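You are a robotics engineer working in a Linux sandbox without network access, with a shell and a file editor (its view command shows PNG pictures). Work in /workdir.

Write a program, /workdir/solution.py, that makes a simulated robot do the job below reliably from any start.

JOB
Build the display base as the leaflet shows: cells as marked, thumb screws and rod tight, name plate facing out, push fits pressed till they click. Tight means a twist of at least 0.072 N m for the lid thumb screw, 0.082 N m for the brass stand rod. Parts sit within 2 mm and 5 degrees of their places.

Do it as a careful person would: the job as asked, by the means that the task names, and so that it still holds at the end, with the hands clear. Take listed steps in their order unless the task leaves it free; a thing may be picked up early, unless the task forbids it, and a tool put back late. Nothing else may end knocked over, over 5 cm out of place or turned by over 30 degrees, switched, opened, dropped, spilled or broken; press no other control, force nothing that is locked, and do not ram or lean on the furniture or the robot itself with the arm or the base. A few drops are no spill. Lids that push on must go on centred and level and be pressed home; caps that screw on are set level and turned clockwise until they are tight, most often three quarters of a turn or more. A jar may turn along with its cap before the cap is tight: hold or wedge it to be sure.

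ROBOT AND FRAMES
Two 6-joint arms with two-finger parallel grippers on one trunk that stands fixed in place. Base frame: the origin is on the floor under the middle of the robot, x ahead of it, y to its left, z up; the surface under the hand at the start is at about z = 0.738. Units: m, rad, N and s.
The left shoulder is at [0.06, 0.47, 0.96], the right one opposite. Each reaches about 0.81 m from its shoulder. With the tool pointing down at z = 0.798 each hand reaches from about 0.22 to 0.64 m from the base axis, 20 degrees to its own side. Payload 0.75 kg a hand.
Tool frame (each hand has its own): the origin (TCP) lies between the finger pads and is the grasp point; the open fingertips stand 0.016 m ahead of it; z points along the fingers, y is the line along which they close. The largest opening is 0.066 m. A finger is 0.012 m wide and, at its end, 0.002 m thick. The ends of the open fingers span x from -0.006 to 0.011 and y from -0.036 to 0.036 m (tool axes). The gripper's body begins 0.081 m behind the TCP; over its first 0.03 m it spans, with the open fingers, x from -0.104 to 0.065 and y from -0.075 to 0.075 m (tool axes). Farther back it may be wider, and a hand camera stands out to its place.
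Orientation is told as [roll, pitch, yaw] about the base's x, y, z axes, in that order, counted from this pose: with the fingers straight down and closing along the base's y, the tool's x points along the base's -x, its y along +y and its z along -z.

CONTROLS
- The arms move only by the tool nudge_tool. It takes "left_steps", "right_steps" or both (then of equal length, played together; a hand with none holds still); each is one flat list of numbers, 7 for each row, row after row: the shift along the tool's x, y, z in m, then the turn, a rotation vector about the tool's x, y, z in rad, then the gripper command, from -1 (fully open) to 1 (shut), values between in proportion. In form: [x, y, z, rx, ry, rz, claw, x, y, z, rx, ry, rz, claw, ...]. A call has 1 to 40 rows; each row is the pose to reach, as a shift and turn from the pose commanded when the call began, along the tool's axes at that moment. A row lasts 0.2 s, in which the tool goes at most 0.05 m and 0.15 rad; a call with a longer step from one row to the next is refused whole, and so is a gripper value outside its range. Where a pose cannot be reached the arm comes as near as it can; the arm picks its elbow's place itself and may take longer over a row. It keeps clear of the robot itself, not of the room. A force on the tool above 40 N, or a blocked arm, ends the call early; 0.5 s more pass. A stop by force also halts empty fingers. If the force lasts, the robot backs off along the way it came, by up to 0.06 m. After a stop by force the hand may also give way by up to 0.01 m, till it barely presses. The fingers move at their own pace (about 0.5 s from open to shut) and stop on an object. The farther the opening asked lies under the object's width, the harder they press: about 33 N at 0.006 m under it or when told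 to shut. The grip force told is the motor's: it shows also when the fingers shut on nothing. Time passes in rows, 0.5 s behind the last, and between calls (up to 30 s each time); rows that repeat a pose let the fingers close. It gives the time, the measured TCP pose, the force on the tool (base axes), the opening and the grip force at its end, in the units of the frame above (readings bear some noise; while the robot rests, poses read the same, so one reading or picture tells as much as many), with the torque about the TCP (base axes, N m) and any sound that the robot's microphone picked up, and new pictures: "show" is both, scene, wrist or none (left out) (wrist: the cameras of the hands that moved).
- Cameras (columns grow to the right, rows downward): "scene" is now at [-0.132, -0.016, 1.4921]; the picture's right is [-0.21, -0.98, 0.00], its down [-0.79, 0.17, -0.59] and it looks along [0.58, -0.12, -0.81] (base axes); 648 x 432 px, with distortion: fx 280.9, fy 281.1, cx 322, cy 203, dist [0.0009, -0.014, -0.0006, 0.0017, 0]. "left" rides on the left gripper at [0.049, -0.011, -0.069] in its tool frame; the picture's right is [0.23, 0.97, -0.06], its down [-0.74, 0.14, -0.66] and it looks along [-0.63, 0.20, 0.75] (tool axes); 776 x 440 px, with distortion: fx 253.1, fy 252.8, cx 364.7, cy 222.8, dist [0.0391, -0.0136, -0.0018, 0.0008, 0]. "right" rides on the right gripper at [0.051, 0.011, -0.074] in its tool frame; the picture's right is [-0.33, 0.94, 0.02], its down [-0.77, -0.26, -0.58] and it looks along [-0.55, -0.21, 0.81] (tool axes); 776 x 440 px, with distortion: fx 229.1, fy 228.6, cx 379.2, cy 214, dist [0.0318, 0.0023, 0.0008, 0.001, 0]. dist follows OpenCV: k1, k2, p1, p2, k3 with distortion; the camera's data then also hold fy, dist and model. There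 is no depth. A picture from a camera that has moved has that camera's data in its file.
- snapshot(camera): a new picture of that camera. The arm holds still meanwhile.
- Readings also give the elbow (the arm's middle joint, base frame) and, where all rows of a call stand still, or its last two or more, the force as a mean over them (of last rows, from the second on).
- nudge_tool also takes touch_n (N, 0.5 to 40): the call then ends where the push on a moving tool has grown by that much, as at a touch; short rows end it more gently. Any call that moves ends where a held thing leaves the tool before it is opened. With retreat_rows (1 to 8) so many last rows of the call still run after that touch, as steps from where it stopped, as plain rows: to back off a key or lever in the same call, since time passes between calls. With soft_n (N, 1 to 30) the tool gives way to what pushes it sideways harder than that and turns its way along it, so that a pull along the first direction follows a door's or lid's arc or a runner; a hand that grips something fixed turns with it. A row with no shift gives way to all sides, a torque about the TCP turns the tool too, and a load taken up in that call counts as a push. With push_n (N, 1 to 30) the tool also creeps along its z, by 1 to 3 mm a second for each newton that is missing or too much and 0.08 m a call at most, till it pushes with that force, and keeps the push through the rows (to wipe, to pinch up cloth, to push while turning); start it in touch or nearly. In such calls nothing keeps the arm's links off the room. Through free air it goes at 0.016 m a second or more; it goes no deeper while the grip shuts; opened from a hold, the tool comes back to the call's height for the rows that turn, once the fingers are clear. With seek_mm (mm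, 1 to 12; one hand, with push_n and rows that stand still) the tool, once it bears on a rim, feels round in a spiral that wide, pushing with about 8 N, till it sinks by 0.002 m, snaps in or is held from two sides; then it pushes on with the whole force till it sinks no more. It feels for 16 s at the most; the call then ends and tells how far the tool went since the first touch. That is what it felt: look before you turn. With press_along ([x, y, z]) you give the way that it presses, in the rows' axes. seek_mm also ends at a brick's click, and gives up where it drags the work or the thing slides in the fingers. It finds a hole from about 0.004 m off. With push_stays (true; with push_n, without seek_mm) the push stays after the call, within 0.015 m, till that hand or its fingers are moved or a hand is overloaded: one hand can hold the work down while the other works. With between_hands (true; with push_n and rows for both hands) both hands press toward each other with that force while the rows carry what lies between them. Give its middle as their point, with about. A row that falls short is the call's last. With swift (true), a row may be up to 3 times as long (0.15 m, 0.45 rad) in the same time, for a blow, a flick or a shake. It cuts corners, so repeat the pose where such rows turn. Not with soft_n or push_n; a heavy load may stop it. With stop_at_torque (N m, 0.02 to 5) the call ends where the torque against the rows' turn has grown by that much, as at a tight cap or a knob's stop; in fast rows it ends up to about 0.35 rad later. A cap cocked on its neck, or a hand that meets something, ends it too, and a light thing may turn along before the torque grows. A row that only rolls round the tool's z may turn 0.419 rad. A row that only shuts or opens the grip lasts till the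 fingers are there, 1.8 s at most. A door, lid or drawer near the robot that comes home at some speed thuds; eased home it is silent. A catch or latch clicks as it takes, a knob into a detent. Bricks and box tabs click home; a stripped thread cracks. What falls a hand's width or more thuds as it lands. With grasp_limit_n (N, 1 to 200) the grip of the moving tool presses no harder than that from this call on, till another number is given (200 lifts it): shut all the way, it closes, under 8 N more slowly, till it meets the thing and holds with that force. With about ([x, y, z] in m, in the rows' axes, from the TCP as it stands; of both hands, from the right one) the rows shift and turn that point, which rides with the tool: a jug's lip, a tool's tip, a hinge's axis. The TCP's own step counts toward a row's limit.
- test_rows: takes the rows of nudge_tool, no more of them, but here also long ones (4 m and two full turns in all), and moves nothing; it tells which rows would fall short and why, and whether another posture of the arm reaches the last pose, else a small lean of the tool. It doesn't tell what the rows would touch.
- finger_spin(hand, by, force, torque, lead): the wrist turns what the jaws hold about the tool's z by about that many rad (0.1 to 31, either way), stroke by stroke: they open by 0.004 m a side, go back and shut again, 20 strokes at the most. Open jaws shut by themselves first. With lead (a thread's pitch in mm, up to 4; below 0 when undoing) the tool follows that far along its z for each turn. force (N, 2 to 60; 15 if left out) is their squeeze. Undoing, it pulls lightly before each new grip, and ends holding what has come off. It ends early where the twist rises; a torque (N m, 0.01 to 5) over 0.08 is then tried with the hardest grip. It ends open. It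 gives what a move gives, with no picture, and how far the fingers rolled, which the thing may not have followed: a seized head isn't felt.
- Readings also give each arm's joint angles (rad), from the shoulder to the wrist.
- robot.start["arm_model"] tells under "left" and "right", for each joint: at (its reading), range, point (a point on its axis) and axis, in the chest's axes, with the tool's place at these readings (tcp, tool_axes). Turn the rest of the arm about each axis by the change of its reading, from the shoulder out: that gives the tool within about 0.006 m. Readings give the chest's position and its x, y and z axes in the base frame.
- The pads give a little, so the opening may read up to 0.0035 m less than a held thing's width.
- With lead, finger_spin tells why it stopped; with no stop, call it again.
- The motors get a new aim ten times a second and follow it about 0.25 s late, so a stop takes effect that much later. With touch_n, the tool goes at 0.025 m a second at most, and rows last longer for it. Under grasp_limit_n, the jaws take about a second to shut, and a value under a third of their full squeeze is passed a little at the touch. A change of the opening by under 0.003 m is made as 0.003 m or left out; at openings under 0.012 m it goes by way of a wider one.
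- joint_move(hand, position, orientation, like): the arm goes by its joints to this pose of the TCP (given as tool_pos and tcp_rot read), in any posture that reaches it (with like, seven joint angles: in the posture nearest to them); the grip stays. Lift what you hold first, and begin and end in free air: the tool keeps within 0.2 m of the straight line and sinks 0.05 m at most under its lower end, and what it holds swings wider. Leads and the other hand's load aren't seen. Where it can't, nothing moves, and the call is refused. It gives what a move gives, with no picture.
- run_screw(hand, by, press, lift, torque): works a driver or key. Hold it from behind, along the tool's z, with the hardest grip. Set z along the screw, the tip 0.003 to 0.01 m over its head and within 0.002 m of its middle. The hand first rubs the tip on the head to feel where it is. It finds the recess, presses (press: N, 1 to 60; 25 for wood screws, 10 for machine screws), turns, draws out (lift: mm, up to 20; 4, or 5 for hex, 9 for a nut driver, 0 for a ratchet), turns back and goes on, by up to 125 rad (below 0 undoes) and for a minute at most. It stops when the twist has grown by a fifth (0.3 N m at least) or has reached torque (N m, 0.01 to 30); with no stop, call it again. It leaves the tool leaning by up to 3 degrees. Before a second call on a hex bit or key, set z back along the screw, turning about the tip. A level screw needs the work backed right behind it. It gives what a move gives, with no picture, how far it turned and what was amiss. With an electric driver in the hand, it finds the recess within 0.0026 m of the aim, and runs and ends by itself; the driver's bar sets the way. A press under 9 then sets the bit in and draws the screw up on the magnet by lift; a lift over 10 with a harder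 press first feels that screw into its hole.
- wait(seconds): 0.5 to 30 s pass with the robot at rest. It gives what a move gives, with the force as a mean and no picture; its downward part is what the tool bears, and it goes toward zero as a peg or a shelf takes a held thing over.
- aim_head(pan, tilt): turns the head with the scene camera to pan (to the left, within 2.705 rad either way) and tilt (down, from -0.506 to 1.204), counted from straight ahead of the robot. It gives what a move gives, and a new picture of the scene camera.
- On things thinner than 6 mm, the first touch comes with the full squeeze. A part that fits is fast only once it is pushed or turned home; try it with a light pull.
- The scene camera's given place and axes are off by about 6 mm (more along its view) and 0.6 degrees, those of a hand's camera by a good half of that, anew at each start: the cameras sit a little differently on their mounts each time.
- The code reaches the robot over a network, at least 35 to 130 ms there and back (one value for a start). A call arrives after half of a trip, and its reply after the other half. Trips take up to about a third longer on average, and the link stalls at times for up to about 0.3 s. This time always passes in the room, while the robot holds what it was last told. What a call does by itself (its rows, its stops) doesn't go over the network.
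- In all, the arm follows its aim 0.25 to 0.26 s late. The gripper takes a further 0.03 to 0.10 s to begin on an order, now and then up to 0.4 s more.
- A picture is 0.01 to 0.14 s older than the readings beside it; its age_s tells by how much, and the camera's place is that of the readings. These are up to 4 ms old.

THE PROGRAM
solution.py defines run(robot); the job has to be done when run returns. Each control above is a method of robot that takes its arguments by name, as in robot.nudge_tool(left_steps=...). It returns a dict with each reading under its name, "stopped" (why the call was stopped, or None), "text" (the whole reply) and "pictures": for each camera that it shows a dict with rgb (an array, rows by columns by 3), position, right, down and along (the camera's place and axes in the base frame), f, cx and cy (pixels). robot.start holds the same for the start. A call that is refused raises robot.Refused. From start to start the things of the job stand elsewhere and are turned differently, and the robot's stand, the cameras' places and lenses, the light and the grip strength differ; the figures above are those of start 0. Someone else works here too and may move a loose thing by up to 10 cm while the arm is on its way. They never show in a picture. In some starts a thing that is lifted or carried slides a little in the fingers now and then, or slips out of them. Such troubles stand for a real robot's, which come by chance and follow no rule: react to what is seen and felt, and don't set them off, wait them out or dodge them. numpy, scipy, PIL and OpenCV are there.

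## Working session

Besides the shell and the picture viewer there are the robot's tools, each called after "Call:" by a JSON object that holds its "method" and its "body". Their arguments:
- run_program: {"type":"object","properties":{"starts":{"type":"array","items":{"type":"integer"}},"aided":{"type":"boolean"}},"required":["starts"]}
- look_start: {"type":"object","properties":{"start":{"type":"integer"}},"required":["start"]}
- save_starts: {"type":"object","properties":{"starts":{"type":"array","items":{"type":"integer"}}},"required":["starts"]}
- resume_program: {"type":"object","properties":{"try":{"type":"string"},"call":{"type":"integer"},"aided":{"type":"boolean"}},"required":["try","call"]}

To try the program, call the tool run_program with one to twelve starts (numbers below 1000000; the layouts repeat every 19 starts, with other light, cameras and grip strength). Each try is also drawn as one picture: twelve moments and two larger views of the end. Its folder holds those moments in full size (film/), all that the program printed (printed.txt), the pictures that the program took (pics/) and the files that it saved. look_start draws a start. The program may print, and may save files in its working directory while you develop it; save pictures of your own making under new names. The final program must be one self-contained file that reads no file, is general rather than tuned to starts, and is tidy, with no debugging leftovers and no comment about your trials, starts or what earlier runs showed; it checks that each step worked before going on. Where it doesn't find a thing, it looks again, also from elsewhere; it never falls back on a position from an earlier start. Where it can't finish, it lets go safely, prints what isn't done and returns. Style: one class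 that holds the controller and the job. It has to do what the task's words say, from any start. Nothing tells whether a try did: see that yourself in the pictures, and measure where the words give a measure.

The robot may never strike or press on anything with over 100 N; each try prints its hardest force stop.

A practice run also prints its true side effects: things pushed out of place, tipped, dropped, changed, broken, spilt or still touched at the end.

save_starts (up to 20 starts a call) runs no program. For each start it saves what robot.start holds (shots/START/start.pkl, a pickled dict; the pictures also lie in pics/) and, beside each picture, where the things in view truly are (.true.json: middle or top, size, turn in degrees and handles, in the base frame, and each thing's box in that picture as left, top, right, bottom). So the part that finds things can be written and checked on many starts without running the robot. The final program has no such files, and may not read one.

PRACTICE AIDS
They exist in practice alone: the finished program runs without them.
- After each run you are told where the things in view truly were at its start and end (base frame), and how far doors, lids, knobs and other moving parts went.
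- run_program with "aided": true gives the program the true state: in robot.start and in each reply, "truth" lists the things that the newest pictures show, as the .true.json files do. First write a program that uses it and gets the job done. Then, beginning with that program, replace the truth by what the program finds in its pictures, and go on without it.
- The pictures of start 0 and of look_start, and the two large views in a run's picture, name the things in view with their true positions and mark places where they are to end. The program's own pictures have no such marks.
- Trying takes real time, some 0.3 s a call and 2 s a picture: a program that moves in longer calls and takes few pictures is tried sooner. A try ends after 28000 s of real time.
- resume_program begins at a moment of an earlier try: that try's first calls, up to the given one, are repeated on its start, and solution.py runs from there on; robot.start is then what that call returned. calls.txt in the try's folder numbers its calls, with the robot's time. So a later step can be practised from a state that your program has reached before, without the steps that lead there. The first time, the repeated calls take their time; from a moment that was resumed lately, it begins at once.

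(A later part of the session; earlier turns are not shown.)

```bash
cd /workdir; cat src/p_handle.py src/q_seat.py src/r_screw.py
```

```text
    # ------------------------------------------------------------ picking up and putting down

    def open_to(self, arm, width):
        """Sets the opening that the fingers take with the next move."""
        arm.claw = float(np.clip(1 - 2 * width / OPENING, -1, 1))

    def grip(self, arm, width):
        self.open_to(arm, width)
        self.send(arm, [arm.aim] * 2)

    def lift(self, arm, height):
        """Draws the hand up, as straight as the arm allows."""
        T = self.tool(arm)
        path = self.raised(arm, T, T[2, 3] + height) or [arm.q - (0, 2 * height, 0, 0, 0, 0)]
        self.follow(arm, self.eased(arm, [arm.q, *path], 0.02), free=False)

    def recognise(self, views, part, doubt):
        """Updates a loose part's pose from pictures taken close to it."""
        tips = np.outer((-20 * DEG, 20 * DEG), unit(np.cross(UP, part.pose[:3, 2]))) if part.kind == "screw" else ()
        T, share = self.refit(views, part, doubt, None, tips)
        if share < 0.55:
            raise Setback(f"the {part.kind} is not where it was")
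        part.pose = T

    def pick(self, part, plan):
        """Takes a part up as planned; gives False where a close look shows that it needs another plan."""
        arm, grasp = self.call_up(plan.arm), plan.grasp
        part.pose = plan.start
        self.open_to(arm, grasp.width + 0.025)
        self.travel(arm, shifted(self.grasp_pose(grasp, part.pose, plan.depth), 0.045 * UP))
        views = [self.observe(arm)]
        self.recognise(views, part, spread((4, 4, 0.7), (2, 2, 8)))
        T = self.grasp_pose(grasp, part.pose, plan.depth)
        if (self.room(shifted(T, MM * UP), plan.opening, self.scenery(part)) < -MM or not self.line(arm, self.tool(arm), T)
                or norm(step_between(plan.start, part.pose)[3:]) > 14 * DEG):
            return False
        self.open_to(arm, plan.opening)
        self.settle(arm, shifted(T, 0.018 * UP), TIP, MM, 3)
        self.settle(arm, T, TIP, 0.8 * MM, 2)
        self.recognise([self.look(arm), *views], part, spread((2, 2, 0.7), (2, 2, 4)))
        self.grip(arm, 0)
        if abs(arm.width - grasp.width + MM) > 2.5 * MM or arm.width < 0.5 * MM:
            raise Setback(f"the fingers missed the {part.kind}")
        held = inv(self.tool(arm)) @ part.pose
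        squared = turn_onto(held[:3, :3] @ grasp.R[:, 1], np.array([0, 1.0, 0])) @ held[:3, :3]
        part.in_hand = pose(squared, apply(held, grasp.point) * (1, 0, 1)) @ pose(p=-grasp.point)
        arm.load, part.plan, part.origin = part, plan, part.pose
        self.lift(arm, 0.045)
        self.check_hold(arm, self.look(arm), 1.5)
        return True

    def check_hold(self, arm, view, play=0.6):
        """Sees how the load sits in the fingers; it slides up or down and turns between the pads more easily than else."""
        part = arm.load
        if arm.width < max(part.plan.grasp.width - 6 * MM, 0.5 * MM):
            raise Setback(f"the {part.kind} has slipped")
        part.pose = view.tool @ part.in_hand
        doubt = np.c_[spread((play, 0.4, play / 2), (1.5, 5, 1.5), view.tool), np.r_[2 * MM * UP, 0, 0, 0]]
        swings = np.outer(np.array([-16, -8, 8, 16]) * DEG, view.tool[:3, 1])
        T, share = self.refit([view], part, doubt, part.plan.grasp.point, swings)
        if share < 0.7:
            wide = self.refit([view], part, spread((4, 0.4, 4), (2, 15, 2), view.tool), part.plan.grasp.point)
            T, share = wide if wide[1] > share + 0.08 else (T, share)
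        if share < 0.4:
            raise Setback(f"the {part.kind} has shifted in the fingers")
        before, after = (project(view, apply(P, part.model.frame)) for P in (part.pose, T))
        if norm(after - before)[at_pixels(view.valid, before)].mean() > 0.4:
            part.pose, part.in_hand = T, inv(view.tool) @ T

    def release(self, arm):
        part = arm.load
        self.grip(arm, part.plan.release)
        part.pose, arm.load = self.tool(arm) @ part.in_hand, None
        self.lift(arm, 0.035)

    def put_down(self, arm, P):
        """Sets the load down in the pose P."""
        part = arm.load
        self.travel(arm, shifted(P, 0.04 * UP) @ inv(part.in_hand))
        self.check_hold(arm, self.observe(arm))
        self.settle(arm, shifted(P, 0.025 * UP) @ inv(part.in_hand), TIP, MM, 2)
        self.slide(arm, shifted(P, -1.5 * MM * UP) @ inv(part.in_hand), 0.005, free=False)
        self.press(arm, [1, 0])
        self.release(arm)

    def put_back(self, arm):
        """Sets the load down where it came from, or else on any face and free spot that suit the hold."""
        part, options = arm.load, []
        obstacles = self.scenery() + self.furniture
        places = [(0.0 if norm(part.origin[:2, 3] - self.box.pose[:2, 3]) > 0.11 else 5.0, part.origin)]
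        for spot, (rank, face) in itertools.product(self.free_spots(part), enumerate(FACES[part.kind][part.kind in THREADS:])):
            places += [(1.0 + rank, shifted(rest, spot)) for rest in rest_poses(part.kind, part.model, face, 8)]
        for (cost, P), k in itertools.product(places, range(SYMMETRY[part.kind])):
            P = P @ pose(rz(2 * math.pi * k / SYMMETRY[part.kind]))
            T = P @ inv(part.in_hand)
            q = self.joints(arm, shifted(T, 0.04 * UP)) if T[2, 2] < 0 else None
            if q is not None:
                overlap = max(-self.room(T, part.plan.release, obstacles), 0)
                options.append((cost + self.strain(q, T) + overlap / MM, len(options), shifted(P, overlap * UP)))
        if not options:
            raise Setback(f"there is nowhere to put the {part.kind} down")
        self.put_down(arm, min(options)[2])

    # ------------------------------------------------------------ fitting parts

    def goal(self, step):
        """The pose in which a step's part has to end."""
        support = next(thing for thing in (self.box, *self.parts) if thing.kind == step.support)
        return support.pose @ pose(step.place, step.place[:3, 3] * self.scale * MM)

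    def over(self, part, height, aside=(0, 0, 0), lean=(0, 0, 0)):
        """The pose of the tool that holds a part so high over its place, shifted aside and leaning."""
        P = self.goal(part.plan.step) @ part.plan.twin
        return stepped(P, np.r_[height * UP + aside, lean]) @ inv(part.in_hand)

    def offset(self, arm):
        """Where the load is, seen from its place."""
        part = arm.load
        return (self.tool(arm) @ part.in_hand - self.goal(part.plan.step))[:3, 3]

    def height(self, arm):
        return self.offset(arm)[2]

    def lower(self, arm, height, aside):
        """Feels the way down from a height in short steps, till the load rests on something."""
        while height > -2 * MM:
            self.slide(arm, self.over(arm.load, height - 4.5 * MM, aside), 0.002, free=False)
            if self.height(arm) > height - 2 * MM:
                return
            height = self.height(arm)

    def wiggle(self, arm, force):
        """Rubs the load round under a light push, so that it drops into a seat nearby."""
        part, count = arm.load, np.arange(1, 31)
        size, twist = force * count / count[-1], 0.003 * (SYMMETRY[part.kind] < ROUND)
        path = [self.joints(arm, self.over(part, self.height(arm), lean=angle * UP)) for angle in twist * size * np.sin(0.45 * count)]
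        forces = np.c_[size * np.cos(1.05 * count), size * np.sin(1.05 * count), 0 * count] - 4 * UP
        self.bear(arm, path + path[:1], [*forces, -4 * UP], part.in_hand[:3, 3])

    def feel_for_hole(self, arm, aside):
        """Draws the leaning load's lower edge over its hole; where it catches, stands it up and lets it sink."""
        part = arm.load
        fit, tip, obstacles = FITS[part.kind], part.in_hand[:3, 3], self.scenery() + self.furniture
        lane, ramp = aside + fit.rim * UP, np.linspace(0, 1, 6)

        def leaning(way, spot, share=1.0):
            return self.over(part, 0, spot, share * fit.lean * np.cross(UP, way))

        def awkwardness(way):
            T = leaning(way, lane + (3 * UP - 4 * way) * MM)
            q = self.joints(arm, T)
            room = self.room(leaning(way, lane - 5 * MM * UP), arm.width, obstacles)
            return math.inf if q is None else self.strain(q, T) - room / MM

        way = min((side * unit(self.tool(arm)[:3, 1] * (1, 1, 0)) for side in (1, -1)), key=awkwardness)
        self.settle(arm, leaning(way, lane + (3 * UP - 4 * way) * MM), tip, 0.7 * MM, 3)
        self.slide(arm, leaning(way, lane - (UP + 4 * way) * MM), 0.002, free=False)
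        spot, gain = self.offset(arm), math.inf
        while spot[2] > fit.rim - 2.5 * MM and gain > 0.8 * MM:
            ahead = (lane + (spot @ way + 2.5 * MM) * way - spot) * (1, 1, 0)
            self.bear(arm, [self.joints(arm, leaning(way, spot + k * ahead)) for k in ramp], [way - 3 * UP] * len(ramp), tip)
            spot, gain = self.offset(arm), (self.offset(arm) - spot) @ way
            if spot @ way > 3.5 * MM and spot[2] > fit.rim - 2.5 * MM:
                return
        self.bear(arm, [self.joints(arm, leaning(way, spot - 2 * MM * k * UP, 1 - k)) for k in (*ramp, 1, 1)],
                  np.outer([2] * len(ramp) + [1, 0], way) - 3 * UP, tip)
        if self.height(arm) > fit.inside - 2 * MM:
            self.lower(arm, self.height(arm), self.offset(arm) * (1, 1, 0))

    def press_home(self, arm, part, most):
        """Presses harder and harder, up to a force (N), till a part clicks."""
        last = 4
        for force in (*(force for force in (14, 23, 31) if force < most), most):
            if force and not part.fast:
                self.press(arm, np.linspace(last, force, 4)[1:])
                last = force
        self.press(arm, [last / 2, 2, 1])

    def insert(self, arm):
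        """Brings the load into its seat and lets go."""
        part = arm.load
        fit, tip = FITS[part.kind], part.in_hand[:3, 3]
        self.travel(arm, self.over(part, fit.rim + 0.03))
        self.check_hold(arm, self.observe(arm))
        self.settle(arm, self.over(part, fit.rim + 6 * MM), tip, 2 * MM, 2)
        ahead = np.cross(UP, self.tool(arm)[:3, 1])
        for aside in np.outer((0, 1.5, -1.5, 3, -3), ahead * MM):
            self.check_hold(arm, self.observe(arm))
            if self.room(self.over(part, fit.inside - 2 * MM), arm.width, self.scenery()) < -1.5 * MM:
                raise Setback(f"the {part.kind} sits badly in the fingers")
            if fit.lean:
                self.feel_for_hole(arm, aside)
                if fit.inside - 2 * MM < self.height(arm) < fit.rim - 2 * MM:
                    self.lower(arm, self.height(arm), aside)
            else:
                self.settle(arm, self.over(part, fit.rim + 3 * MM, aside), tip, 0.4 * MM, 3)
                self.lower(arm, fit.rim, aside)
            for force in (2.5, 4):
                if not part.fast and fit.inside < self.height(arm) < fit.rim + (-2 if fit.lean else 3) * MM:
                    self.wiggle(arm, force)
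            self.press_home(arm, part, fit.force if self.height(arm) < fit.inside + 4 * MM else 0)
            self.check_hold(arm, self.observe(arm))
            if part.fast or self.height(arm) < fit.inside:
                part.step = part.plan.step
                return self.release(arm)
            self.lift(arm, max(fit.rim - self.height(arm), 0) + 6 * MM)
        raise Setback(f"the {part.kind} does not find its seat")

    def seated(self, views, part):
        """Whether pictures show a part in the seat where it was let go; they also tell how deep."""
        goal, fit = self.goal(part.step) @ part.plan.twin, FITS[part.kind]
        part.pose = shifted(goal, fit.inside / 3 * UP)
        part.pose, share = self.refit(views, part, spread((0.6, 0.6, 1 + fit.inside / MM / 3), (2, 2, 1)), np.zeros(3))
        miss = step_between(goal, part.pose)
        return share > 0.5 and norm(miss[:2]) < 2.5 * MM and miss[2] < fit.inside + MM

    def poke(self, part):
        """Presses a part home with the fingertips; the board takes the push through its cap once that is on."""
        top = next((other for other in self.parts if (part.kind, other.kind) == ("board", "cap") and other.step), part)
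        options, obstacles = [], self.scenery(top) + self.furniture
        fold = SYMMETRY[top.kind]
        for grasp, k, arm in itertools.product(self.grasps(PRESSES[top.kind]), range(fold), self.arms.values()):
            hold = self.grasp_pose(grasp, pose(rz(2 * math.pi * k / fold)), 0)
            T = top.pose @ hold
            on_top = apply(T, TIP)[2] > top.pose[2, 3]
            q = self.joints(arm, shifted(T, 0.03 * UP)) if T[2, 2] < -0.6 and abs(T[2, 1]) < 0.15 and on_top else None
            if q is not None and q[2] > 0.55:
                corner = np.array([np.clip(-25 * T[2, 0], -4.5, 4.5), 0, 0]) * MM
                cost = 3 * self.strain(q, T) + 0.1 * norm(q - arm.q) + 0.5 * arm.parked
                options.append((cost, len(options), arm, hold @ pose(p=-corner), grasp.width))
        for _, _, arm, hold, width in sorted(options):
            if self.room(top.pose @ hold, width, obstacles) > 0:
                break
        else:
            raise Setback(f"no hand can press the {part.kind}")
        self.open_to(self.call_up(arm), 0.04)
        self.travel(arm, shifted(top.pose @ hold, 0.025 * UP))
        self.observe(arm)
        self.open_to(arm, width)
        self.settle(arm, shifted(top.pose @ hold, 6 * MM * UP), TIP, 0.7 * MM, 3)
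        self.slide(arm, shifted(top.pose @ hold, -2 * MM * UP), 0.003, free=False)
        self.press_home(arm, part, 35)
        self.lift(arm, 0.03)
        if not part.fast:
            raise Setback(f"the {part.kind} does not click")

    # ------------------------------------------------------------ screwing

    def swing(self, part):
        """The arm that turns an upright part farthest in one hold, and the tool's poses about its axis, clockwise."""
        heights, width, _ = THREADS[part.kind]
        obstacles, best = self.scenery(part) + self.furniture, (3, None, None)
        axis = pose(p=self.goal(part.step)[:3, 3])
        for tilt, height, arm in itertools.product((0, -12, -22, 22, -30, 30, -36, -42, 42, -50), heights, self.arms.values()):
            hold = pose(ry(tilt * DEG) @ POINTING_DOWN, height * part.model.unit * UP) @ pose(p=4.5 * MM * UP - TIP)
            if best[0] > 60 or gap_between([(HAND_BODY, hold)], [(part.model, pose(p=7 * MM * UP))], 0.01) < 8 * MM:
                continue
            poses = [pose(rz(-yaw * DEG)) @ hold for yaw in range(0, 360, 5)]
            joints = [self.joints(arm, axis @ T) for T in poses]
            free = [q is not None and q[2] > 0.55 and q[4] > 0.4 and abs(q[5]) < 2.95
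                    and self.line(arm, axis @ T, shifted(axis @ T, 0.03 * UP))
                    and self.room(shifted(axis @ T, 2 * MM * UP), (width + 14) * MM, obstacles) > 1.5 * MM
                    for q, T in zip(joints, poses)]
            arc = []
            for k in range(-len(poses), len(poses)):
                smooth = free[k] and arc and abs(joints[k] - joints[k - 1]).max() < 0.25
                arc = [*arc, poses[k]] if smooth else [poses[k]] if free[k] else []
                if len(arc) * (1 - abs(tilt) / 150) > best[0]:
                    best = (len(arc) * (1 - abs(tilt) / 150), arm, arc)
        if not best[1]:
            raise Setback(f"no hand can turn the {part.kind}")
        return best[1:]

    def tighten(self, part):
        """Turns a threaded part, stroke by stroke, till it is down and the hardest grip slips on it."""
        _, width, most = THREADS[part.kind]
        arm, arc = self.swing(part)
        upright = arc[0][2, 2] < -0.999
        speed, stroke = 0.09 if upright else 0.04, (len(arc) - 1) * 5 / 360

        def holds():
            return pose(p=self.goal(part.step)[:3, 3]) @ arc

        self.open_to(self.call_up(arm), (width + 22) * MM)
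        self.travel(arm, holds()[0] @ pose(p=-0.025 * UP))
        self.observe(arm)
        heights, slipped = [], 0
        while slipped < 2:
            if len(heights) * stroke > most:
                raise Setback(f"the {part.kind} does not get tight")
            self.open_to(arm, (width + 14) * MM)
            self.settle(arm, holds()[0], TIP, 1.2 * MM, 2)
            part.pose, share = self.refit([self.observe(arm)], part, spread((0.3, 0.3, 2), (0.7, 0.7, 0)), np.zeros(3))
            heights.append((part.pose - self.goal(part.step))[2, 3])
            path = [q for q in (self.joints(arm, T) for T in holds()) if q is not None]
            self.grip(arm, 0)
            if abs(arm.width - width * part.model.unit + MM) > 2.5 * MM:
                raise Setback(f"the fingers missed the {part.kind}")
            rows = [path[0]] + self.eased(arm, path, speed)[:-4]
            self.bear(arm, rows, [-6 * UP] * len(rows), swift=upright)
            twist = arm.wrench[3:] @ arm.read[:3, 2] / arm.read[2, 2]
            down = np.mean(heights[-2:]) < 1.5 * MM
            slipped = slipped + 1 if down and twist > 0.13 else 0
            self.note(heights[-1] / MM, share, twist, (arm.aim - arm.q)[5] * 1e3)
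            self.press(arm, [2, 0])
            self.open_to(arm, (width + 14) * MM)
            back = self.eased(arm, [arm.q, *path[-4::-1]], speed) if slipped < 2 else []
            self.follow(arm, [arm.q] * 3 + back, swift=upright)
        self.slide(arm, self.tool(arm) @ pose(p=-0.025 * UP), free=False)
```

```bash
cd /workdir; cat src/s_job.py; cat dev/devrun.py; cat dev/lg.sh; cat solution.py
```

```text
    # ------------------------------------------------------------ the job

    def loose(self, kind):
        return [part for part in self.parts if part.kind == kind and not part.step]

    def nearest_arm(self, point):
        return min(self.arms.values(), key=lambda arm: norm(apply(self.kit, point) - SHOULDER[arm.hand]) + 0.04 * arm.parked)

    def seek(self, kind, point=None):
        """Looks for a missing part: round the point where it was last, then all over the table."""
        rounds = [[np.array([side * x, y, 0]) * MM for x, y in SURVEY_SPOTS] for side in (1, -1)]
        if point is not None:
            rounds = [[point * (1, 1, 0)] * 3, *sorted(rounds, key=lambda points: norm(np.mean(points, 0) - point))]
        for points in rounds:
            if sum(part.kind == kind for part in self.parts) < COUNTS[kind]:
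                self.search(self.look_round(self.nearest_arm(np.mean(points, 0)), points, 0.22))

    def fetch(self, step):
        """Takes up a part for a step in a grasp that suits its place; on the way it may be put down and taken anew."""
        for _ in range(8):
            if not self.loose(step.kind):
                self.seek(step.kind)
            for self.in_work in self.loose(step.kind):
                if not self.in_work.read:
                    self.read_plate(self.in_work)
            plans = [(plan.cost, number, plan, part) for number, part in enumerate(self.loose(step.kind))
                     if (plan := self.route(part, self.goal(step)))]
            if not plans:
                raise Setback(f"no {step.kind} is found that a hand can take")
            _, _, plan, self.in_work = min(plans)
            plan.step, plan.twin = step, inv(self.goal(step)) @ plan.end
            if step.kind == "lid" and plan.final:
                self.preview(plan)
            if self.pick(self.in_work, plan):
                if plan.final:
                    return plan.arm
                self.put_down(plan.arm, plan.end)
        raise Setback(f"no grasp takes the {step.kind} to its place")

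    def preview(self, plan):
        """Looks at the box in the posture of a plan's end, before the load hides it."""
        self.call_up(plan.arm).claw = -1.0
        self.travel(plan.arm, shifted(self.grasp_pose(plan.grasp, plan.end, plan.depth), 0.045 * UP))
        if not self.observe(plan.arm).shows_box:
            raise Setback("the box is not where it was")

    def place(self, step):
        arm = self.fetch(step)
        part = arm.load
        self.insert(arm)
        if not part.fast:
            self.grip(arm, 0.05)
            if not self.seated([self.observe(arm)], part):
                raise Setback(f"the {part.kind} does not sit in its place")

    def fasten(self, part):
        self.in_work = part
        if part.kind in PRESSES:
            self.poke(part)
        elif part.kind in THREADS:
            self.tighten(part)
        part.fast = True

    def undone(self):
        """What is left to do, in order, as (step, part in its seat or None); both screws go in before one is tightened."""
        seats = [(step, next((part for part in self.parts if part.step is step), None)) for step in self.steps]
        kinds = [step.kind for step in self.steps]
        return sorted((seat for seat in seats if not (seat[1] and seat[1].fast)),
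                      key=lambda seat: (kinds.index(seat[0].kind), bool(seat[1]) and seat[0].kind == "screw"))

    def free_hands(self):
        """Lets go of whatever is held, where it is safe, and draws the hands up."""
        for arm in self.arms.values():
            part = arm.load
            if part and part.fast:
                part.step = part.plan.step
            if part and not part.step and arm.width > MM:
                self.lift(arm, 0.035)
                self.put_back(arm)
            elif not arm.parked:
                self.press(arm, [0])
                self.grip(arm, arm.width + 6 * MM)
                if part:
                    part.pose, arm.load = self.tool(arm) @ part.in_hand, None
                self.lift(arm, 0.04)

    def recover(self, stubborn):
        """Frees the hands and looks anew at the part in work; one that stubbornly won't click will be taken out again."""
        self.free_hands()
        part = self.in_work
        if not part or part.fast:
            return
        point = apply(part.pose, part.model.middle)
        if part.step and not (stubborn and part.kind in PRESSES):
            if self.seated(self.look_round(self.nearest_arm(point), [point] * 2, 0.19), part):
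                return
        self.forget(part)
        self.seek(part.kind, point)

    def build(self):
        """Works through the leaflet; after a setback the step is taken up again from what the cameras then show."""
        setbacks, upset = {}, False
        while self.undone():
            key = id(self.undone()[0][0])
            try:
                if upset:
                    self.recover(stubborn=setbacks.get(key, 0) % 3 == 0)
                upset = False
                for step, part in self.undone()[:1]:
                    self.fasten(part) if part else self.place(step)
            except (Setback, self.robot.Refused) as setback:
                self.say(setback)
                setbacks[key], upset = setbacks.get(key, 0) + 1, True
                if setbacks[key] > PATIENCE:
                    return
            for step, part in itertools.product(self.steps, self.parts):
                if part.step is step and part.fast:
                    part.pose = self.goal(step)

    def take_stock(self):
        views = self.survey()
        self.search(views)
        self.read_marks(views)

    def withdraw(self):
        if any(arm.load for arm in self.arms.values()) or self.undone():
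            self.free_hands()
        for arm in self.arms.values():
            self.park(arm)

    def run(self):
        for stages in ((self.take_stock, self.build), (self.withdraw,)):
            try:
                for stage in stages:
                    stage()
            except (Setback, self.robot.Refused) as setback:
                self.say(setback)
        left = [step.kind + (" (not fast)" if part else "") for step, part in self.undone()]
        print("Not done: " + ", ".join(left) if left else "The display base is built.")

    def say(self, setback):
        print(f"Setback: {setback}")


def run(robot):
    cv2.setNumThreads(1)
    Builder(robot).run()
from hooks import *
m=module(os.path.abspath('built.py'));globals().update({k:v for k,v in vars(m).items() if k[0]!='_'})
U=np.array([1e3,1e3,1e3,57.3,57.3,57.3]);np.set_printoptions(precision=1)
sys.path.insert(0,'/workdir');from mont import mont
CROPS=[];T0=time.time()
def slim(views): return [Record(**{**{k:x for k,x in vars(v).items() if k not in('grid','depth','stuff','marks')},'rgb':v.rgb.round().astype(np.uint8),'log':None,'arm':v.arm.hand}) for v in views]
def crop(v,c,half,things=(),others=(),size=300,gamma=1,label=''):
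    u=project(v,c);h=half*v.f[0]/apply(inv(v.pose),c)[2];k=size/(2*h);R=-np.eye(2)
    A=np.c_[k*R,size/2-k*R@u]
    im=cv2.warpAffine(v.rgb[...,::-1].astype(np.float32),A,(size,size),flags=cv2.INTER_CUBIC)
    im=(255*(im.clip(0,255)/255)**gamma).astype(np.uint8)
    for th,col in zip((things,others),((0,255,0),(255,255,0))):
      if th:
        for p in visible_edges(v,th,others if th is things else things,max(1.2,8/k)).pixel@A[:,:2].T+A[:,2]: cv2.circle(im,tuple(int(round(x*8)) for x in p),4,col,-1,cv2.LINE_AA,3)
    cv2.putText(im,label,(3,13),0,.45,(0,255,255),1)
    return im
def dump(im,name):
    os.makedirs('crops',exist_ok=True);cv2.imwrite(f'crops/{len(CROPS):03d}_{name}.jpg',im);CROPS.append(name)
NAME={'lid':'base lid','plate':'name plate','cell':'battery cell','board':'dimmer board','flasher':'flasher module','screw':'lid thumb screw','cap':'dimmer cap','lamp':'uplight lamp','rod':'brass stand rod','mount':'hull mount'}
class Dev(Builder):
    def L(s,*a): log(f'[{s.robot.n}]',*[round(float(x),2) if isinstance(x,float) else x for x in a])
    def note(s,*a): s.L('NOTE',*a,s.tr(s.in_work))
    def tr(s,part):
        T=[t for t in getattr(s.robot,'seen',[]) if 'centre' in t];box=[t for t in T if t['name']=='display base box'];T=[t for t in T if t['name']==NAME[part.kind]]
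        if not(T and box): return ''
        box=box[0];t=min(T,key=lambda t:norm(np.array(t['centre'])-apply(s.kit@part.pose,part.model.middle)));K=pose(rz(box['yaw']*DEG),(*box['centre'][:2],box['foot_top_z'][0]))
        return f"TRUE {apply(inv(K),t['centre'])*1e3} yaw {t['yaw']} tilt {t['tilt']} box {box['centre'][:2]} {box['yaw']}"
    def st(s,n,arm):
        p=arm.load
        if p and p.plan.final: s.L('>>',n,step_between(s.goal(p.plan.step)@p.plan.twin,s.tool(arm)@p.in_hand)*U,'w %.1f'%(arm.width*1e3),'F',arm.wrench[:3],'FAST'*p.fast)
        else: s.L('>>',n,apply(s.tool(arm),TIP)*1e3,'w %.1f'%(arm.width*1e3),'F',arm.wrench[:3])
    def follow(s,arm,path,**kw):
        try: super().follow(arm,path,**kw)
        finally: s.L('follow',arm.hand[0],len(path),'to',s.tool(arm)[:3,3]*1e3,'miss',step_between(s.tool(arm,path[-1]),s.tool(arm))*U,'F',arm.wrench[:3])
    def bear(s,arm,path,forces,*a,**kw):
        try: super().bear(arm,path,forces,*a,**kw)
        finally: s.st(sys._getframe(1).f_code.co_name+' %.0f'%-np.array(forces)[-1][2],arm)
    def lower(s,arm,*a): s.st('above',arm);super().lower(arm,*a);s.st('lowered',arm)
    def grip(s,arm,w): super().grip(arm,w);s.L('grip %.1f -> %.1f'%(w*1e3,arm.width*1e3),s.robot.last[arm.hand+'_grip_force'])
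    def pick(s,part,plan):
        s.L('PICK',part.kind,plan.arm.hand,'cost',float(plan.cost),plan.final,plan.grasp.point*1e3,float(plan.depth*1e3),'tilt',[round(math.asin(s.grasp_pose(plan.grasp,S,0)[2,0])/DEG) for S in (plan.start,plan.end)],'at',part.pose[:3,3]*1e3);r=super().pick(part,plan);r or s.L('REPLAN');return r
    def insert(s,arm): save(s);super().insert(arm)
    def seated(s,views,part):
        r=super().seated(views,part);G=s.goal(part.step);s.L('SEATED',r,step_between(G,part.pose)[:3]*1e3,'tilt %.1f'%(math.acos(min(1,G[:3,2]@part.pose[:3,2]))/DEG),s.tr(part));return r
    def say(s,e): s.L('SETBACK',e,'<'.join(f.name for f in traceback.extract_tb(e.__traceback__)[::-1] if 'built' in f.filename))
    def poke(s,part): s.L('POKE',part.kind);return super().poke(part)
    def swing(s,part):
        save(s);a,arc=super().swing(part);s.L('SWING',a.hand,len(arc)*5,'tilt',round(math.asin(arc[0][2,0])/DEG),'z',round(arc[0][2,3]*1e3));return a,arc
    def place(s,step):
        s.L('=====',[x is step for x in s.steps].index(True),step.kind,'t %.0f'%(time.time()-T0),'sim %.0f'%s.robot.last['clock']);save(s);super().place(step)
    def search(s,views):
        if not views: return
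        n=len(s.parts);pickle.dump(slim(views),open(f'views_{s.robot.n}.pkl','wb'));save(s,f's{s.robot.n}');super().search(views);s.L('SEARCH',len(views),[(p.kind,*(apply(p.pose,p.model.middle)*1e3).round().astype(int).tolist()) for p in s.parts[n:]])
    def look(s,arm):
        v=super().look(arm);os.makedirs('v',exist_ok=True);cv2.imwrite(f'v/{s.robot.n:04d}.jpg',v.rgb[...,::-1].round().astype(np.uint8),[1,97,cv2.IMWRITE_JPEG_SAMPLING_FACTOR,cv2.IMWRITE_JPEG_SAMPLING_FACTOR_444])
        pickle.dump(dict(view={**vars(v),'rgb':None,'log':None,'valid':np.packbits(v.valid),'arm':arm.hand,'cover':None},scale=s.scale,things=[(t.kind,v.tool@t.in_hand if t is arm.load else t.pose,t is arm.load,bool(getattr(t,'step',0))) for t in (s.mat,s.box,*s.parts)]),open(f'v/{s.robot.n:04d}.pkl','wb'));return v
    def calibrate(s,arm,view):
        A=s.tool(arm);g=super().calibrate(arm,view);s.L('calib',g,step_between(A,s.tool(arm))*U,'scale %.4f'%s.scale);return g
    def refit(s,views,thing,*a):
        T,share=super().refit(views,thing,*a);M=pose(p=thing.model.middle);d=step_between(thing.pose@M,T@M);held=thing is views[0].arm.load
        if held: R=views[0].tool[:3,:3].T;d=np.r_[R@d[:3],R@d[3:]]
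        s.L('held' if held else 'fit',thing.kind,'%.2f'%share,s._res.count,d*U,'crop',len(CROPS))
        dump(crop(views[0],(T@M)[:3,3],max(.028,.6*norm(thing.model.high-thing.model.low)),[(thing.model,T)],s.scenery(thing),340,.8,f'{len(CROPS)} [{s.robot.n}] {thing.kind} {share:.2f}'),thing.kind)
        return T,share
    def track(s,view,group,*a):
        P=group[0].pose;A=view.tool;ok=super().track(view,group,*a);r=s._res;s.L('observe',group[0].kind,'%.2f'%r.share,r.count,(step_between(P,group[0].pose)*U)[[0,1,5]],(step_between(A,view.tool)*U)[2:5]);return ok
    def match(s,*a): s._res=super().match(*a);return s._res
    def listen(s,reply):
        x=[l for l in reply.get('text','').splitlines() if l[:5] not in ('left_','left ','right','chest','clock','head ','taken') and 'pic' not in l.lower()]
        if x and hasattr(s,'kit'): s.L('TEXT',' | '.join(x)[:300])
        return super().listen(reply)
    def read_marks(s,views):
        super().read_marks(views);s.L('MARKS',[round(x.place[0,2]) for x in s.steps[:3]])
    def lettering(s,view,plate):
        r=super().lettering(view,plate);s.L('LETTERS %.3f'%np.median(r),''.join(str(min(9,int(x*20))) for x in r));return r
    def read_plate(s,plate): super().read_plate(plate);s.L('PLATE text faces',-plate.pose[:3,1],'up',plate.pose[:3,2])
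    def route(s,part,goal):
        t=time.process_time();r=super().route(part,goal)
        if not r or time.process_time()-t>5: s.L('ROUTE',part.kind,bool(r),'cpu %.0f'%(time.process_time()-t))
        if not r: save(s,f'r{s.robot.n}')
        return r
def resume(robot,run,n):
    global T0;T0=time.time()
    b=restore(Dev,robot,f'/workdir/runs/{run}/state_{n}.pkl',int(str(n).lstrip('rs')))
    bp,mp=b.box.pose,b.mat.pose;b.set_scale(b.scale);b.box.pose,b.mat.pose=bp,mp
    for old in b.steps:
        new=min((x for x in STEPS if x.kind==old.kind),key=lambda x:norm(x.place[:2,3]-old.place[:2,3]));old.place=new.place
    for p in b.parts: p.model=solid(PART_SHAPES[p.kind],b.scale)
    return b
START=int(os.getcwd().split('start')[-1]) if 'start' in os.getcwd() else 0
def go(b,f=None,skip=(),patience=3,limit=5400):
    m.PATIENCE=patience;failed=[]
    try:
        if not b.parts: b.take_stock()
        b.steps=[x for x in b.steps if x.kind not in skip]
        if f: f()
        while not f and b.undone() and time.time()-T0<limit:
            try: b.build()
            except Exception: log(traceback.format_exc()[-900:]);failed.append('CRASH')
            if b.undone():
                x,p=b.undone()[0];failed.append(x.kind);b.L('GIVE UP',x.kind);b.free_hands()
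                if p: p.fast=True
                else: b.steps=[y for y in b.steps if y is not x and y.support!=x.kind and not (x.kind=='lid' and y.kind in('cap','mount'))]
        if not f: b.withdraw()
    except Exception: log(traceback.format_exc()[-900:]);failed.append('CRASH')
    save(b);print('calls',b.robot.n,'real %.0f'%(time.time()-T0),'wall %.0f'%b.robot.wall,'cpu %.0f'%time.process_time(),'failed',failed,'undone',[x.kind for x,_ in b.undone()],'setbacks',open('log.txt').read().count('SETBACK'))
#!/bin/bash
# lg.sh RUN [from-call] [to-call] [exclude-regex] [width]
awk -v a=${2:-0} -v b=${3:-99999} '{if(match($1,/^\[[0-9]+\]/))n=substr($1,2)+0; if(n>=a&&n<=b)print}' /workdir/runs/$1/log.txt | grep -v "${4:-follow\|observe\|calib\|saved}" | sed 's/  */ /g;s/\[ /[/g;s/ \]/]/g;s/\. / /g;s/\.\]/]/g;s/-0\([] ]\)/0\1/g' | cut -c1-${5:-190}
import sys; sys.path.insert(0,'/workdir/dev')
from devrun import *
def run(robot):
    A=('cell','board','flasher','cap')
    go(Dev(Proxy(robot)),skip={2:(),3:(),4:('cell','flasher','screw'),5:('cell','flasher','screw','lamp'),6:A+('screw','lamp'),7:A+('lamp',),9:A+('lamp',),10:A}[START],patience=1,limit=3300)
```

```bash
cd /workdir; dev/lg.sh 030_start6 85 125 'calib\|saved\|observe'; cat dev/sv.py dev/fv.py
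```

```text
[85] follow r 3 to [-0.9 5.4 54.3] miss [0.7 -0.1 -0.9 -0.1 -0.3 -0.1] F [0.5 0.1 0.9]
[86] follow r 3 to [-0.6 5.4 52.6] miss [1 -0.1 2.7 0.1 -0.2 -0.3] F [-1.7 -2.1 6.4]
[86] >> lowered [0.3 1.2 5 0.1 -0.2 -0.3] w 23.0 F [-1.7 -2.1 6.4] 
[87] >> wiggle 4 [0 -0.9 3.3 -0.2 -0.3 -0.2] w 23.0 F [1.9 1.8 -1.3] 
[88] >> wiggle 4 [0.4 -0.8 2.6 -0.2 -0.1 -0.4] w 23.0 F [0 0.1 -0.4] 
[89] >> press 8 [0.4 -0.9 2 -0.3 -0.2 -0.6] w 23.0 F [-2.3 -1.6 3.2] 
[90] >> press 1 [0.3 -1 1.9 -0.3 -0.2 -0.7] w 22.7 F [3.7 2.5 -0.4] 
[91] held lid 0.87 879 [0 0 0 -0.7 -0.6 -0.9] crop 9
[92] grip 28.9 -> 28.8 0.0
[93] follow r 6 to [-0.6 3.8 83.8] miss [0 0.5 -0.7 -0.1 -0.1 -0.2] F [1.3 -0.1 -4.8]
[94] grip 50.0 -> 49.8 0.0
[95] fit lid 0.96 686 [0.2 -1 1.2 0.2 0.6 0.3] crop 10
[95] SEATED True [0.1 -1 1.9] tilt 0.6 TRUE [0 0 35] yaw -89.0 tilt 0 box [0.455, -0.188] -89.0
[95] ===== 1 plate t 463 sim 243
[96] follow r 30 to [232 -101.4 74] miss [-1.6 -0.8 0.2 0 0.2 0.3] F [1 -0.2 2.3]
[97] fit plate 0.98 117 [-0.3 0 -0.1 -0.1 0 -0.2] crop 11
[97] LETTERS 0.078 00000001222111233211233211122210023200012321000023443200013443221121000001343100000000000123421001233221000000000
[98] follow r 32 to [216.4 -139.4 74.3] miss [-0.3 -0.9 -1.1 -0.1 0.2 0.1] F [1.5 -0.2 1.9]
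[99] fit plate 0.78 135 [0.1 0.3 -0.1 0 0 1.2] crop 12
[99] LETTERS 0.000 00000000000000000000000000000000000000000000000000000000000000000000000000000000000000000000000000000000000000000
[99] PLATE text faces [-0.1 1 0] up [0 0 1]
[99] PICK plate right cost 0.06 True [0 0 16.7] 6.5 tilt [1, 0] at [226.2 -123.2 0]
[100] follow r 24 to [229.9 -122.9 70.7] miss [-0.4 -0.8 -0.6 -0.1 0 0.1] F [0.5 -0.3 2.8]
[101] fit plate 0.64 142 [-1 5.3 -0.2 -1 0.8 -8] crop 13
[102] follow r 7 to [229.1 -117 43.5] miss [-0.2 0.2 -0.5 0 0.1 -0.2] F [-3.2 -0.1 1.7]
[103] follow r 5 to [228.5 -118 25.7] miss [-0.9 -0.8 -0.3 -0.1 -0.1 0.4] F [1.2 0.1 3.3]
[104] follow r 1 to [228.8 -117.9 25.6] miss [-0.5 -0.6 0 -0.2 0.1 0.1] F [-1.2 -0.6 0]
[105] fit plate 0.65 200 [-1.9 3 -0.4 0.6 2.5 1.1] crop 14
[106] grip 0.0 -> 0.0 22.0
[106] SETBACK the fingers missed the plate pick<fetch<place<build
[107] >> press 0 [225.1 -118.5 9.5] w 0.0 F [-0.8 -1 1.1]
[108] grip 6.0 -> 5.9 0.1
[109] follow r 7 to [228.5 -117 65.3] miss [-0.2 0.9 -0.3 0 -0.1 -0.2] F [1.4 0.5 -3.9]
[110] follow r 13 to [251.4 -91 141.4] miss [-0.5 0.6 0.5 0.2 0.1 0.1] F [-5.1 0.6 0.1]
[112] follow r 18 to [235.4 -128.6 151] miss [-1.8 -0.9 -1.1 -0.1 0.2 0] F [4.5 0 -0.6]
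[114] follow r 11 to [253 -166.7 135.9] miss [-0.9 -0.1 -0.4 -0.2 0 0.1] F [4.6 -1.3 -1.9]
[115] SEARCH 3 [('plate', 228, -131, 2)]
[115] ===== 1 plate t 506 sim 286
[116] follow r 10 to [239.6 -144.8 78.9] miss [-0.1 1.3 0 0 0.1 -0.2] F [-3.5 -0.2 1]
[117] fit plate 0.55 100 [-0.2 1.4 0.1 0 0 -2.6] crop 15
[117] LETTERS 0.000 00000000000000000000000000000000000000000000000000000000000000000000000000000000000000000000000000000000000000000
[117] PLATE text faces [0 0 -1] up [0 1 0]
[117] ROUTE plate False cpu 2
[117] SETBACK no plate is found that a hand can take fetch<place<build
[117] GIVE UP plate
[118] >> press 0 [232.6 -142.4 64.1] w 66.1 F [-2.8 0 0.3]
[119] grip 72.1 -> 66.1 0.0
[120] follow r 7 to [240.4 -144.5 118.5] miss [0.8 0.4 -0.5 0.2 -0.1 -0.1] F [-0.3 0.7 -4.8]
[120] ===== 1 rod t 515 sim 298
[120] PICK rod right cost 2.6 True [0 0 74.2] 9.0 tilt [53, 52] at [-319.8 45.2 2]
[122] follow r 52 to [-314.2 39.1 122.1] miss [0.2 0 -0.4 -0.1 0 0.3] F [1.1 0.7 1.6]
[123] fit rod 0.76 111 [-0.4 4.2 0 0.1 0 0] crop 16
[124] follow r 6 to [-312.9 40.4 95.2] miss [-1.1 -0.2 -0.3 0.1 -0.1 0.3] F [-1 0.1 2]
[125] follow r 1 to [-312.1 40.8 94.7] miss [-0.2 0.2 0.1 0 0.1 -0.2] F [-1.6 -2 -0.5]
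"""sv.py RUN half-mm calls... : crops round the fingertips, bare and with the believed edges"""
import sys;sys.path.insert(0,'/workdir/dev')
from off import *
half=float(sys.argv[2])*MM;A=[];B=[]
for n in sys.argv[3:]:
    run=sys.argv[1]
    if ':' in n: r,n=n.split(':');run=run+'_start'+r
    n=max(k for k in (int(os.path.basename(f)[:4]) for f in glob.glob(f'/workdir/runs/{run}/v/*.pkl')) if k<=int(n))
    v=seen(run,n);c=apply(v.tool,TIP);size=min(330,1500//min(len(sys.argv)-3,6))
    for t in v.things:
        if t.held and t.kind=='rod': c=t.pose[:3,3]
    A.append(crop(v,c,half,size=size,gamma=.75,label=run[9:]+':'+str(n)));B.append(crop(v,c,half,[(t.model,t.pose) for t in v.things],size=size,gamma=.75))
show(A if os.environ.get('BARE') else A+B,min(len(A),6))
import sys;sys.path.insert(0,'/workdir/dev')
from off import *
ims=[]
for a in sys.argv[1:]:
    r,n=a.split(':');n=max(k for k in (int(os.path.basename(f)[:4]) for f in glob.glob(f'/workdir/runs/{r}/v/*.pkl')) if k<=int(n));v=seen(r,n);im=(255*(v.rgb[...,::-1]/255)**.8).astype(np.uint8).copy()
    for p in visible_edges(v,[(t.model,t.pose) for t in v.things],(),6).pixel: cv2.circle(im,tuple(int(x*8) for x in p),5,(0,255,0),-1,cv2.LINE_AA,3)
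    ims.append(im)
show(ims,2)
```

```bash
cd /workdir; cat src/d_vision.py | head -180
```

```text
# ---------------------------------------------------------------- fitting models to pictures

def make_view(picture):
    """A picture freed of its distortion, with its lens, the camera's pose and the things that cover part of it."""
    K = np.array([[picture["f"], 0, picture["cx"]], [0, picture.get("fy", picture["f"]), picture["cy"]], [0, 0, 1]])
    rgb = np.asarray(picture["rgb"], np.float32)
    rows, columns = rgb.shape[:2]
    u, v = cv2.initUndistortRectifyMap(K, np.array(picture.get("dist", np.zeros(5)), float), None, K,
                                       (columns, rows), cv2.CV_32FC1)
    valid = (u > 2) & (u < columns - 3) & (v > 2) & (v < rows - 3)
    valid[[0, 1, -2, -1]] = valid[:, [0, 1, -2, -1]] = False
    axes = Rotation.from_matrix(np.c_[picture["right"], picture["down"], picture["along"]]).as_matrix()
    rgb = cv2.GaussianBlur(cv2.remap(rgb, u, v, cv2.INTER_LINEAR, borderMode=cv2.BORDER_REPLICATE), (0, 0), 0.6)
    return Record(rgb=rgb, log=np.log(rgb + 12), valid=valid, f=np.diag(K)[:2], centre=K[:2, 2],
                  pose=pose(axes, picture["position"]), cover=[], shows_box=False)


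def project(view, points):
    seen = apply(inv(view.pose), points)
    return seen[..., :2] / np.maximum(seen[..., 2:], 1e-4) * view.f + view.centre


def rays_through(view, pixels):
    flat = (np.asarray(pixels, float) - view.centre) / view.f
    return unit(np.concatenate([flat, np.ones_like(flat[..., :1])], -1)) @ view.pose[:3, :3].T


def at_pixels(image, pixels):
    rows, columns = image.shape[:2]
    index = (np.clip(pixels[..., 1] + 0.5, 0, rows - 1).astype(np.int32) * columns
             + np.clip(pixels[..., 0] + 0.5, 0, columns - 1).astype(np.int32))
    return image.reshape(rows * columns, *image.shape[2:]).take(index, axis=0)


def between_pixels(image, pixels):
    return cv2.remap(image, pixels.astype(np.float32), None, cv2.INTER_LINEAR, borderMode=cv2.BORDER_REPLICATE)


def subset(record, chosen):
    return Record(**{name: value[chosen] for name, value in vars(record).items()})


def visible_edges(view, things, others=(), spacing=5.0):
    """Points on those edges of the things that the camera should see, with the change of colour across each."""
    eye, pixel = view.pose[:3, 3], 1 / view.f[0]
    parts = []
    for number, (model, T) in enumerate(things):
        points, tangents, shapes = outline(model, apply(inv(T), eye), spacing * pixel)
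        parts.append((apply(T, points), tangents @ T[:3, :3].T, shapes, np.full(len(shapes), number)))
    e = Record(**dict(zip(("point", "tangent", "shape", "thing"), map(np.concatenate, zip(*parts)))))
    e.pixel = project(view, e.point)
    e = subset(e, at_pixels(view.valid, e.pixel))
    ray, far = unit(e.point - eye), norm(e.point - eye)
    side = unit(np.cross(e.tangent, ray))
    along = unit(project(view, e.point + 1e-5 * e.tangent) - e.pixel)
    e.normal = along[:, ::-1] * (1, -1)
    gain = ((project(view, e.point + side * (far * pixel)[:, None]) - e.pixel) * e.normal).sum(1)
    offsets = np.array([-1.8, -0.25, 0.25, 1.8])[:, None, None] * side * (pixel / (gain + 1e-9))[:, None]
    hits = cast([*things, *others, *view.cover], eye, unit(ray + offsets).reshape(-1, 3))
    depth, stuff, face, thing, shape = (a.reshape(4, -1) for a in hits)
    slack = 0.3 * MM + 1.5 * far * pixel
    own = (thing == e.thing) & ((abs(depth - far) < slack) | (shape == e.shape))
    free = depth > far - np.array([8, 1, 1, 8])[:, None] * slack
    differs = (stuff[1] != stuff[2]) | (face[1] != face[2]) | (abs(depth[1] - depth[2]) > 3 * MM + 2 * slack)
    shown = own[1:3].any(0) & free[1:3].any(0) & (free | own).all(0) & differs
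    e.alone = (stuff[0] == stuff[1]) & (stuff[2] == stuff[3]) & (face[0] == face[1]) & (face[2] == face[3])
    e.stuff = stuff[1:3].T
    change = TINTS[stuff[2]] - TINTS[stuff[1]]
    mirrors = (VARIETY[stuff, 0] >= 0.5) | ((stuff == STUFF["brass"]) & (face == 5))
    known = ~mirrors[1:3].any(0) & (norm(change) > 0.75)
    e.change = unit(change) * known[:, None]
    masked = (stuff[1] == stuff[2]) & (stuff[0] != stuff[3])
    thin = (stuff[1] != stuff[2]) & (stuff[0] == stuff[3])
    return subset(e, shown & ~masked & ~thin)


def edge_strength(difference, change):
    """How much (0 to 1) steps in log colour look like the edges expected; change is zero where any step will do."""
    signed = np.einsum("...k,...k->...", difference, change)
    square = np.where(change.any(-1), np.maximum(signed, 0) ** 2 * 0.25,
                      np.einsum("...k,...k->...", difference, difference))
    return square / (square + np.float32(0.012))


def pixel_flow(view, points, pivot):
    """How the pixels of points move with a shift and a turn about pivot: n by 2 by 6."""
    seen = apply(inv(view.pose), points)
    axes = view.pose[:3, :3].T
    shift = (axes[:2] - (seen[:, :2] / seen[:, 2:])[..., None] * axes[2]) * (view.f / seen[:, 2:])[..., None]
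    return np.concatenate([shift, np.cross((points - pivot)[:, None], shift)], -1)


def rough_step(seen):
    """Searches the whole range of doubt for the best overlay; the flows are pixels for each standard deviation."""
    random = np.random.default_rng(0)
    chosen = [random.permutation(len(flow))[:200 // len(seen)] for _, _, flow in seen]
    seen = [(view, subset(edges, some), flow[some]) for (view, edges, flow), some in zip(seen, chosen)]
    across = np.concatenate([np.einsum("nk,nkp->np", e.normal, flow) for _, e, flow in seen])
    power, axes = np.linalg.eigh(across.T @ across / len(across))
    pixels = np.sqrt(np.maximum(power, 1e-9))
    guesses = random.normal(size=(1200, len(power))) * 1.2
    guesses[0] = 0
    for width, keep in ((max(3.0, pixels.max() / 2.5), 40), (max(2.5, pixels.max() / 4), 25), (2.0, 12), (1.5, 1)):
        score = -0.003 * (guesses ** 2).sum(1)
        for view, e, flow in seen:
            spots = (e.pixel + (guesses @ flow.reshape(-1, len(power)).T).reshape(len(guesses), -1, 2)).astype(np.float32)
            arm = (width * e.normal).astype(np.float32)
            steps = (at_pixels(view.log, spots + arm) - at_pixels(view.log, spots - arm)) * np.float32(width ** -0.7)
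            score += edge_strength(steps, e.change.astype(np.float32)).sum(1) / len(across)
        best = guesses[np.argsort(-score)[:keep]]
        jitter = (random.normal(size=(500, len(power))) * np.minimum(0.5 * width / pixels, 0.7)) @ axes.T
        guesses = np.r_[best, best[random.integers(keep, size=500)] + jitter * random.uniform(0.2, 1, (500, 1))]
    return best[0]


def edge_candidates(view, edges, reach):
    """The three best edges within reach (pixels) across each edge point: their offsets and strengths."""
    ticks = np.arange(-reach - 2, reach + 3)
    line = edges.pixel[:, None] + ticks[:, None] * edges.normal[:, None]
    along = (edges.normal[:, ::-1] * (1, -1))[:, None]
    profile = sum(between_pixels(view.rgb, line + k * along) for k in (-1.3, 0, 1.3)) / 3 + 12
    slope = norm(profile[:, 2:] - profile[:, :-2])
    strength = edge_strength(np.log(profile[:, 3:-1] / profile[:, 1:-3]), edges.change[:, None])
    before, here, after = slope[:, :-2], slope[:, 1:-1], slope[:, 2:]
    strength *= (here >= before) & (here > after) & (here > 4)
    offset = ticks[2:-2] + np.clip(0.5 * (after - before) / np.maximum(2 * here - before - after, 1e-6), -0.5, 0.5)
    best = np.argsort(-strength, axis=1)[:, :3]
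    return np.take_along_axis(offset, best, 1), np.take_along_axis(strength, best, 1)


def fit(views, things, others, pivot, doubt, spacing=4.0, search=True):
    """Finds the common move of the things that lays their edges on those of the pictures.

    The columns of doubt are the moves (shift, turn about pivot) of one standard deviation each; the search
    over their whole range uses the first five views. Gives the move as a pose, the share of edges met, how
    closely they are met (0 to 1), their number and the covariance left.
    """
    size = doubt.shape[1]
    state, weight = np.zeros(size), np.eye(size)
    result = Record(move=np.eye(4), share=0.0, closeness=0.0, count=0, covariance=doubt @ doubt.T)
    for reach, blurs in ((0, ()), (6, (3.0, 2.2, 1.6, 1.2)), (3, (1.2, 0.9, 0.7, 0.7)))[0 if search else 1:]:
        placed = [(model, result.move @ T) for model, T in things]
        seen = [(view, visible_edges(view, placed, others, spacing)) for view in (views if reach else views[:5])]
        seen = [(view, edges, pixel_flow(view, edges.point, apply(result.move, pivot)) @ doubt)
                for view, edges in seen if len(edges.pixel) >= 6]
        if not seen:
            result.share = result.closeness = 0.0
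            return result
        if not reach:
            state = rough_step(seen)
        else:
            rows = [(np.einsum("nk,nkp->np", edges.normal, flow), edges.alone, *edge_candidates(view, edges, reach))
                    for view, edges, flow in seen]
            across, alone, offsets, strengths = map(np.concatenate, zip(*rows))
            offsets += (across @ state)[:, None]
            for blur in blurs:
                misses = offsets - (across @ state)[:, None]
                belief = strengths * np.exp(-0.5 * (misses / blur) ** 2)
                belief *= (np.where(alone, 1, 0.3) / (belief.sum(1) + 0.25) / (1.5 * blur) ** 2)[:, None]
                weight = (across.T * belief.sum(1)) @ across + np.eye(size)
                state = state + np.linalg.solve(weight, across.T @ (belief * misses).sum(1) - state)
            misses, clear = offsets - (across @ state)[:, None], np.minimum(2.5 * strengths, 1)
            result.share, result.count = (clear * (abs(misses) < 1.2)).max(1).mean(), len(misses)
            result.closeness = (clear * np.exp(-misses ** 2)).max(1).mean()
        result.move = stepped(pose(p=pivot), doubt @ state) @ pose(p=-pivot)
    result.covariance = doubt @ np.linalg.inv(weight) @ doubt.T
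    return result


def spread(shift, angle, axes=np.eye(3)):
    """Doubt of so many mm along and degrees about the given axes."""
    doubt = np.zeros((6, 6))
    doubt[:3, :3], doubt[3:, 3:] = axes[:3, :3] * np.multiply(shift, MM), axes[:3, :3] * np.multiply(angle, DEG)
    return doubt
```

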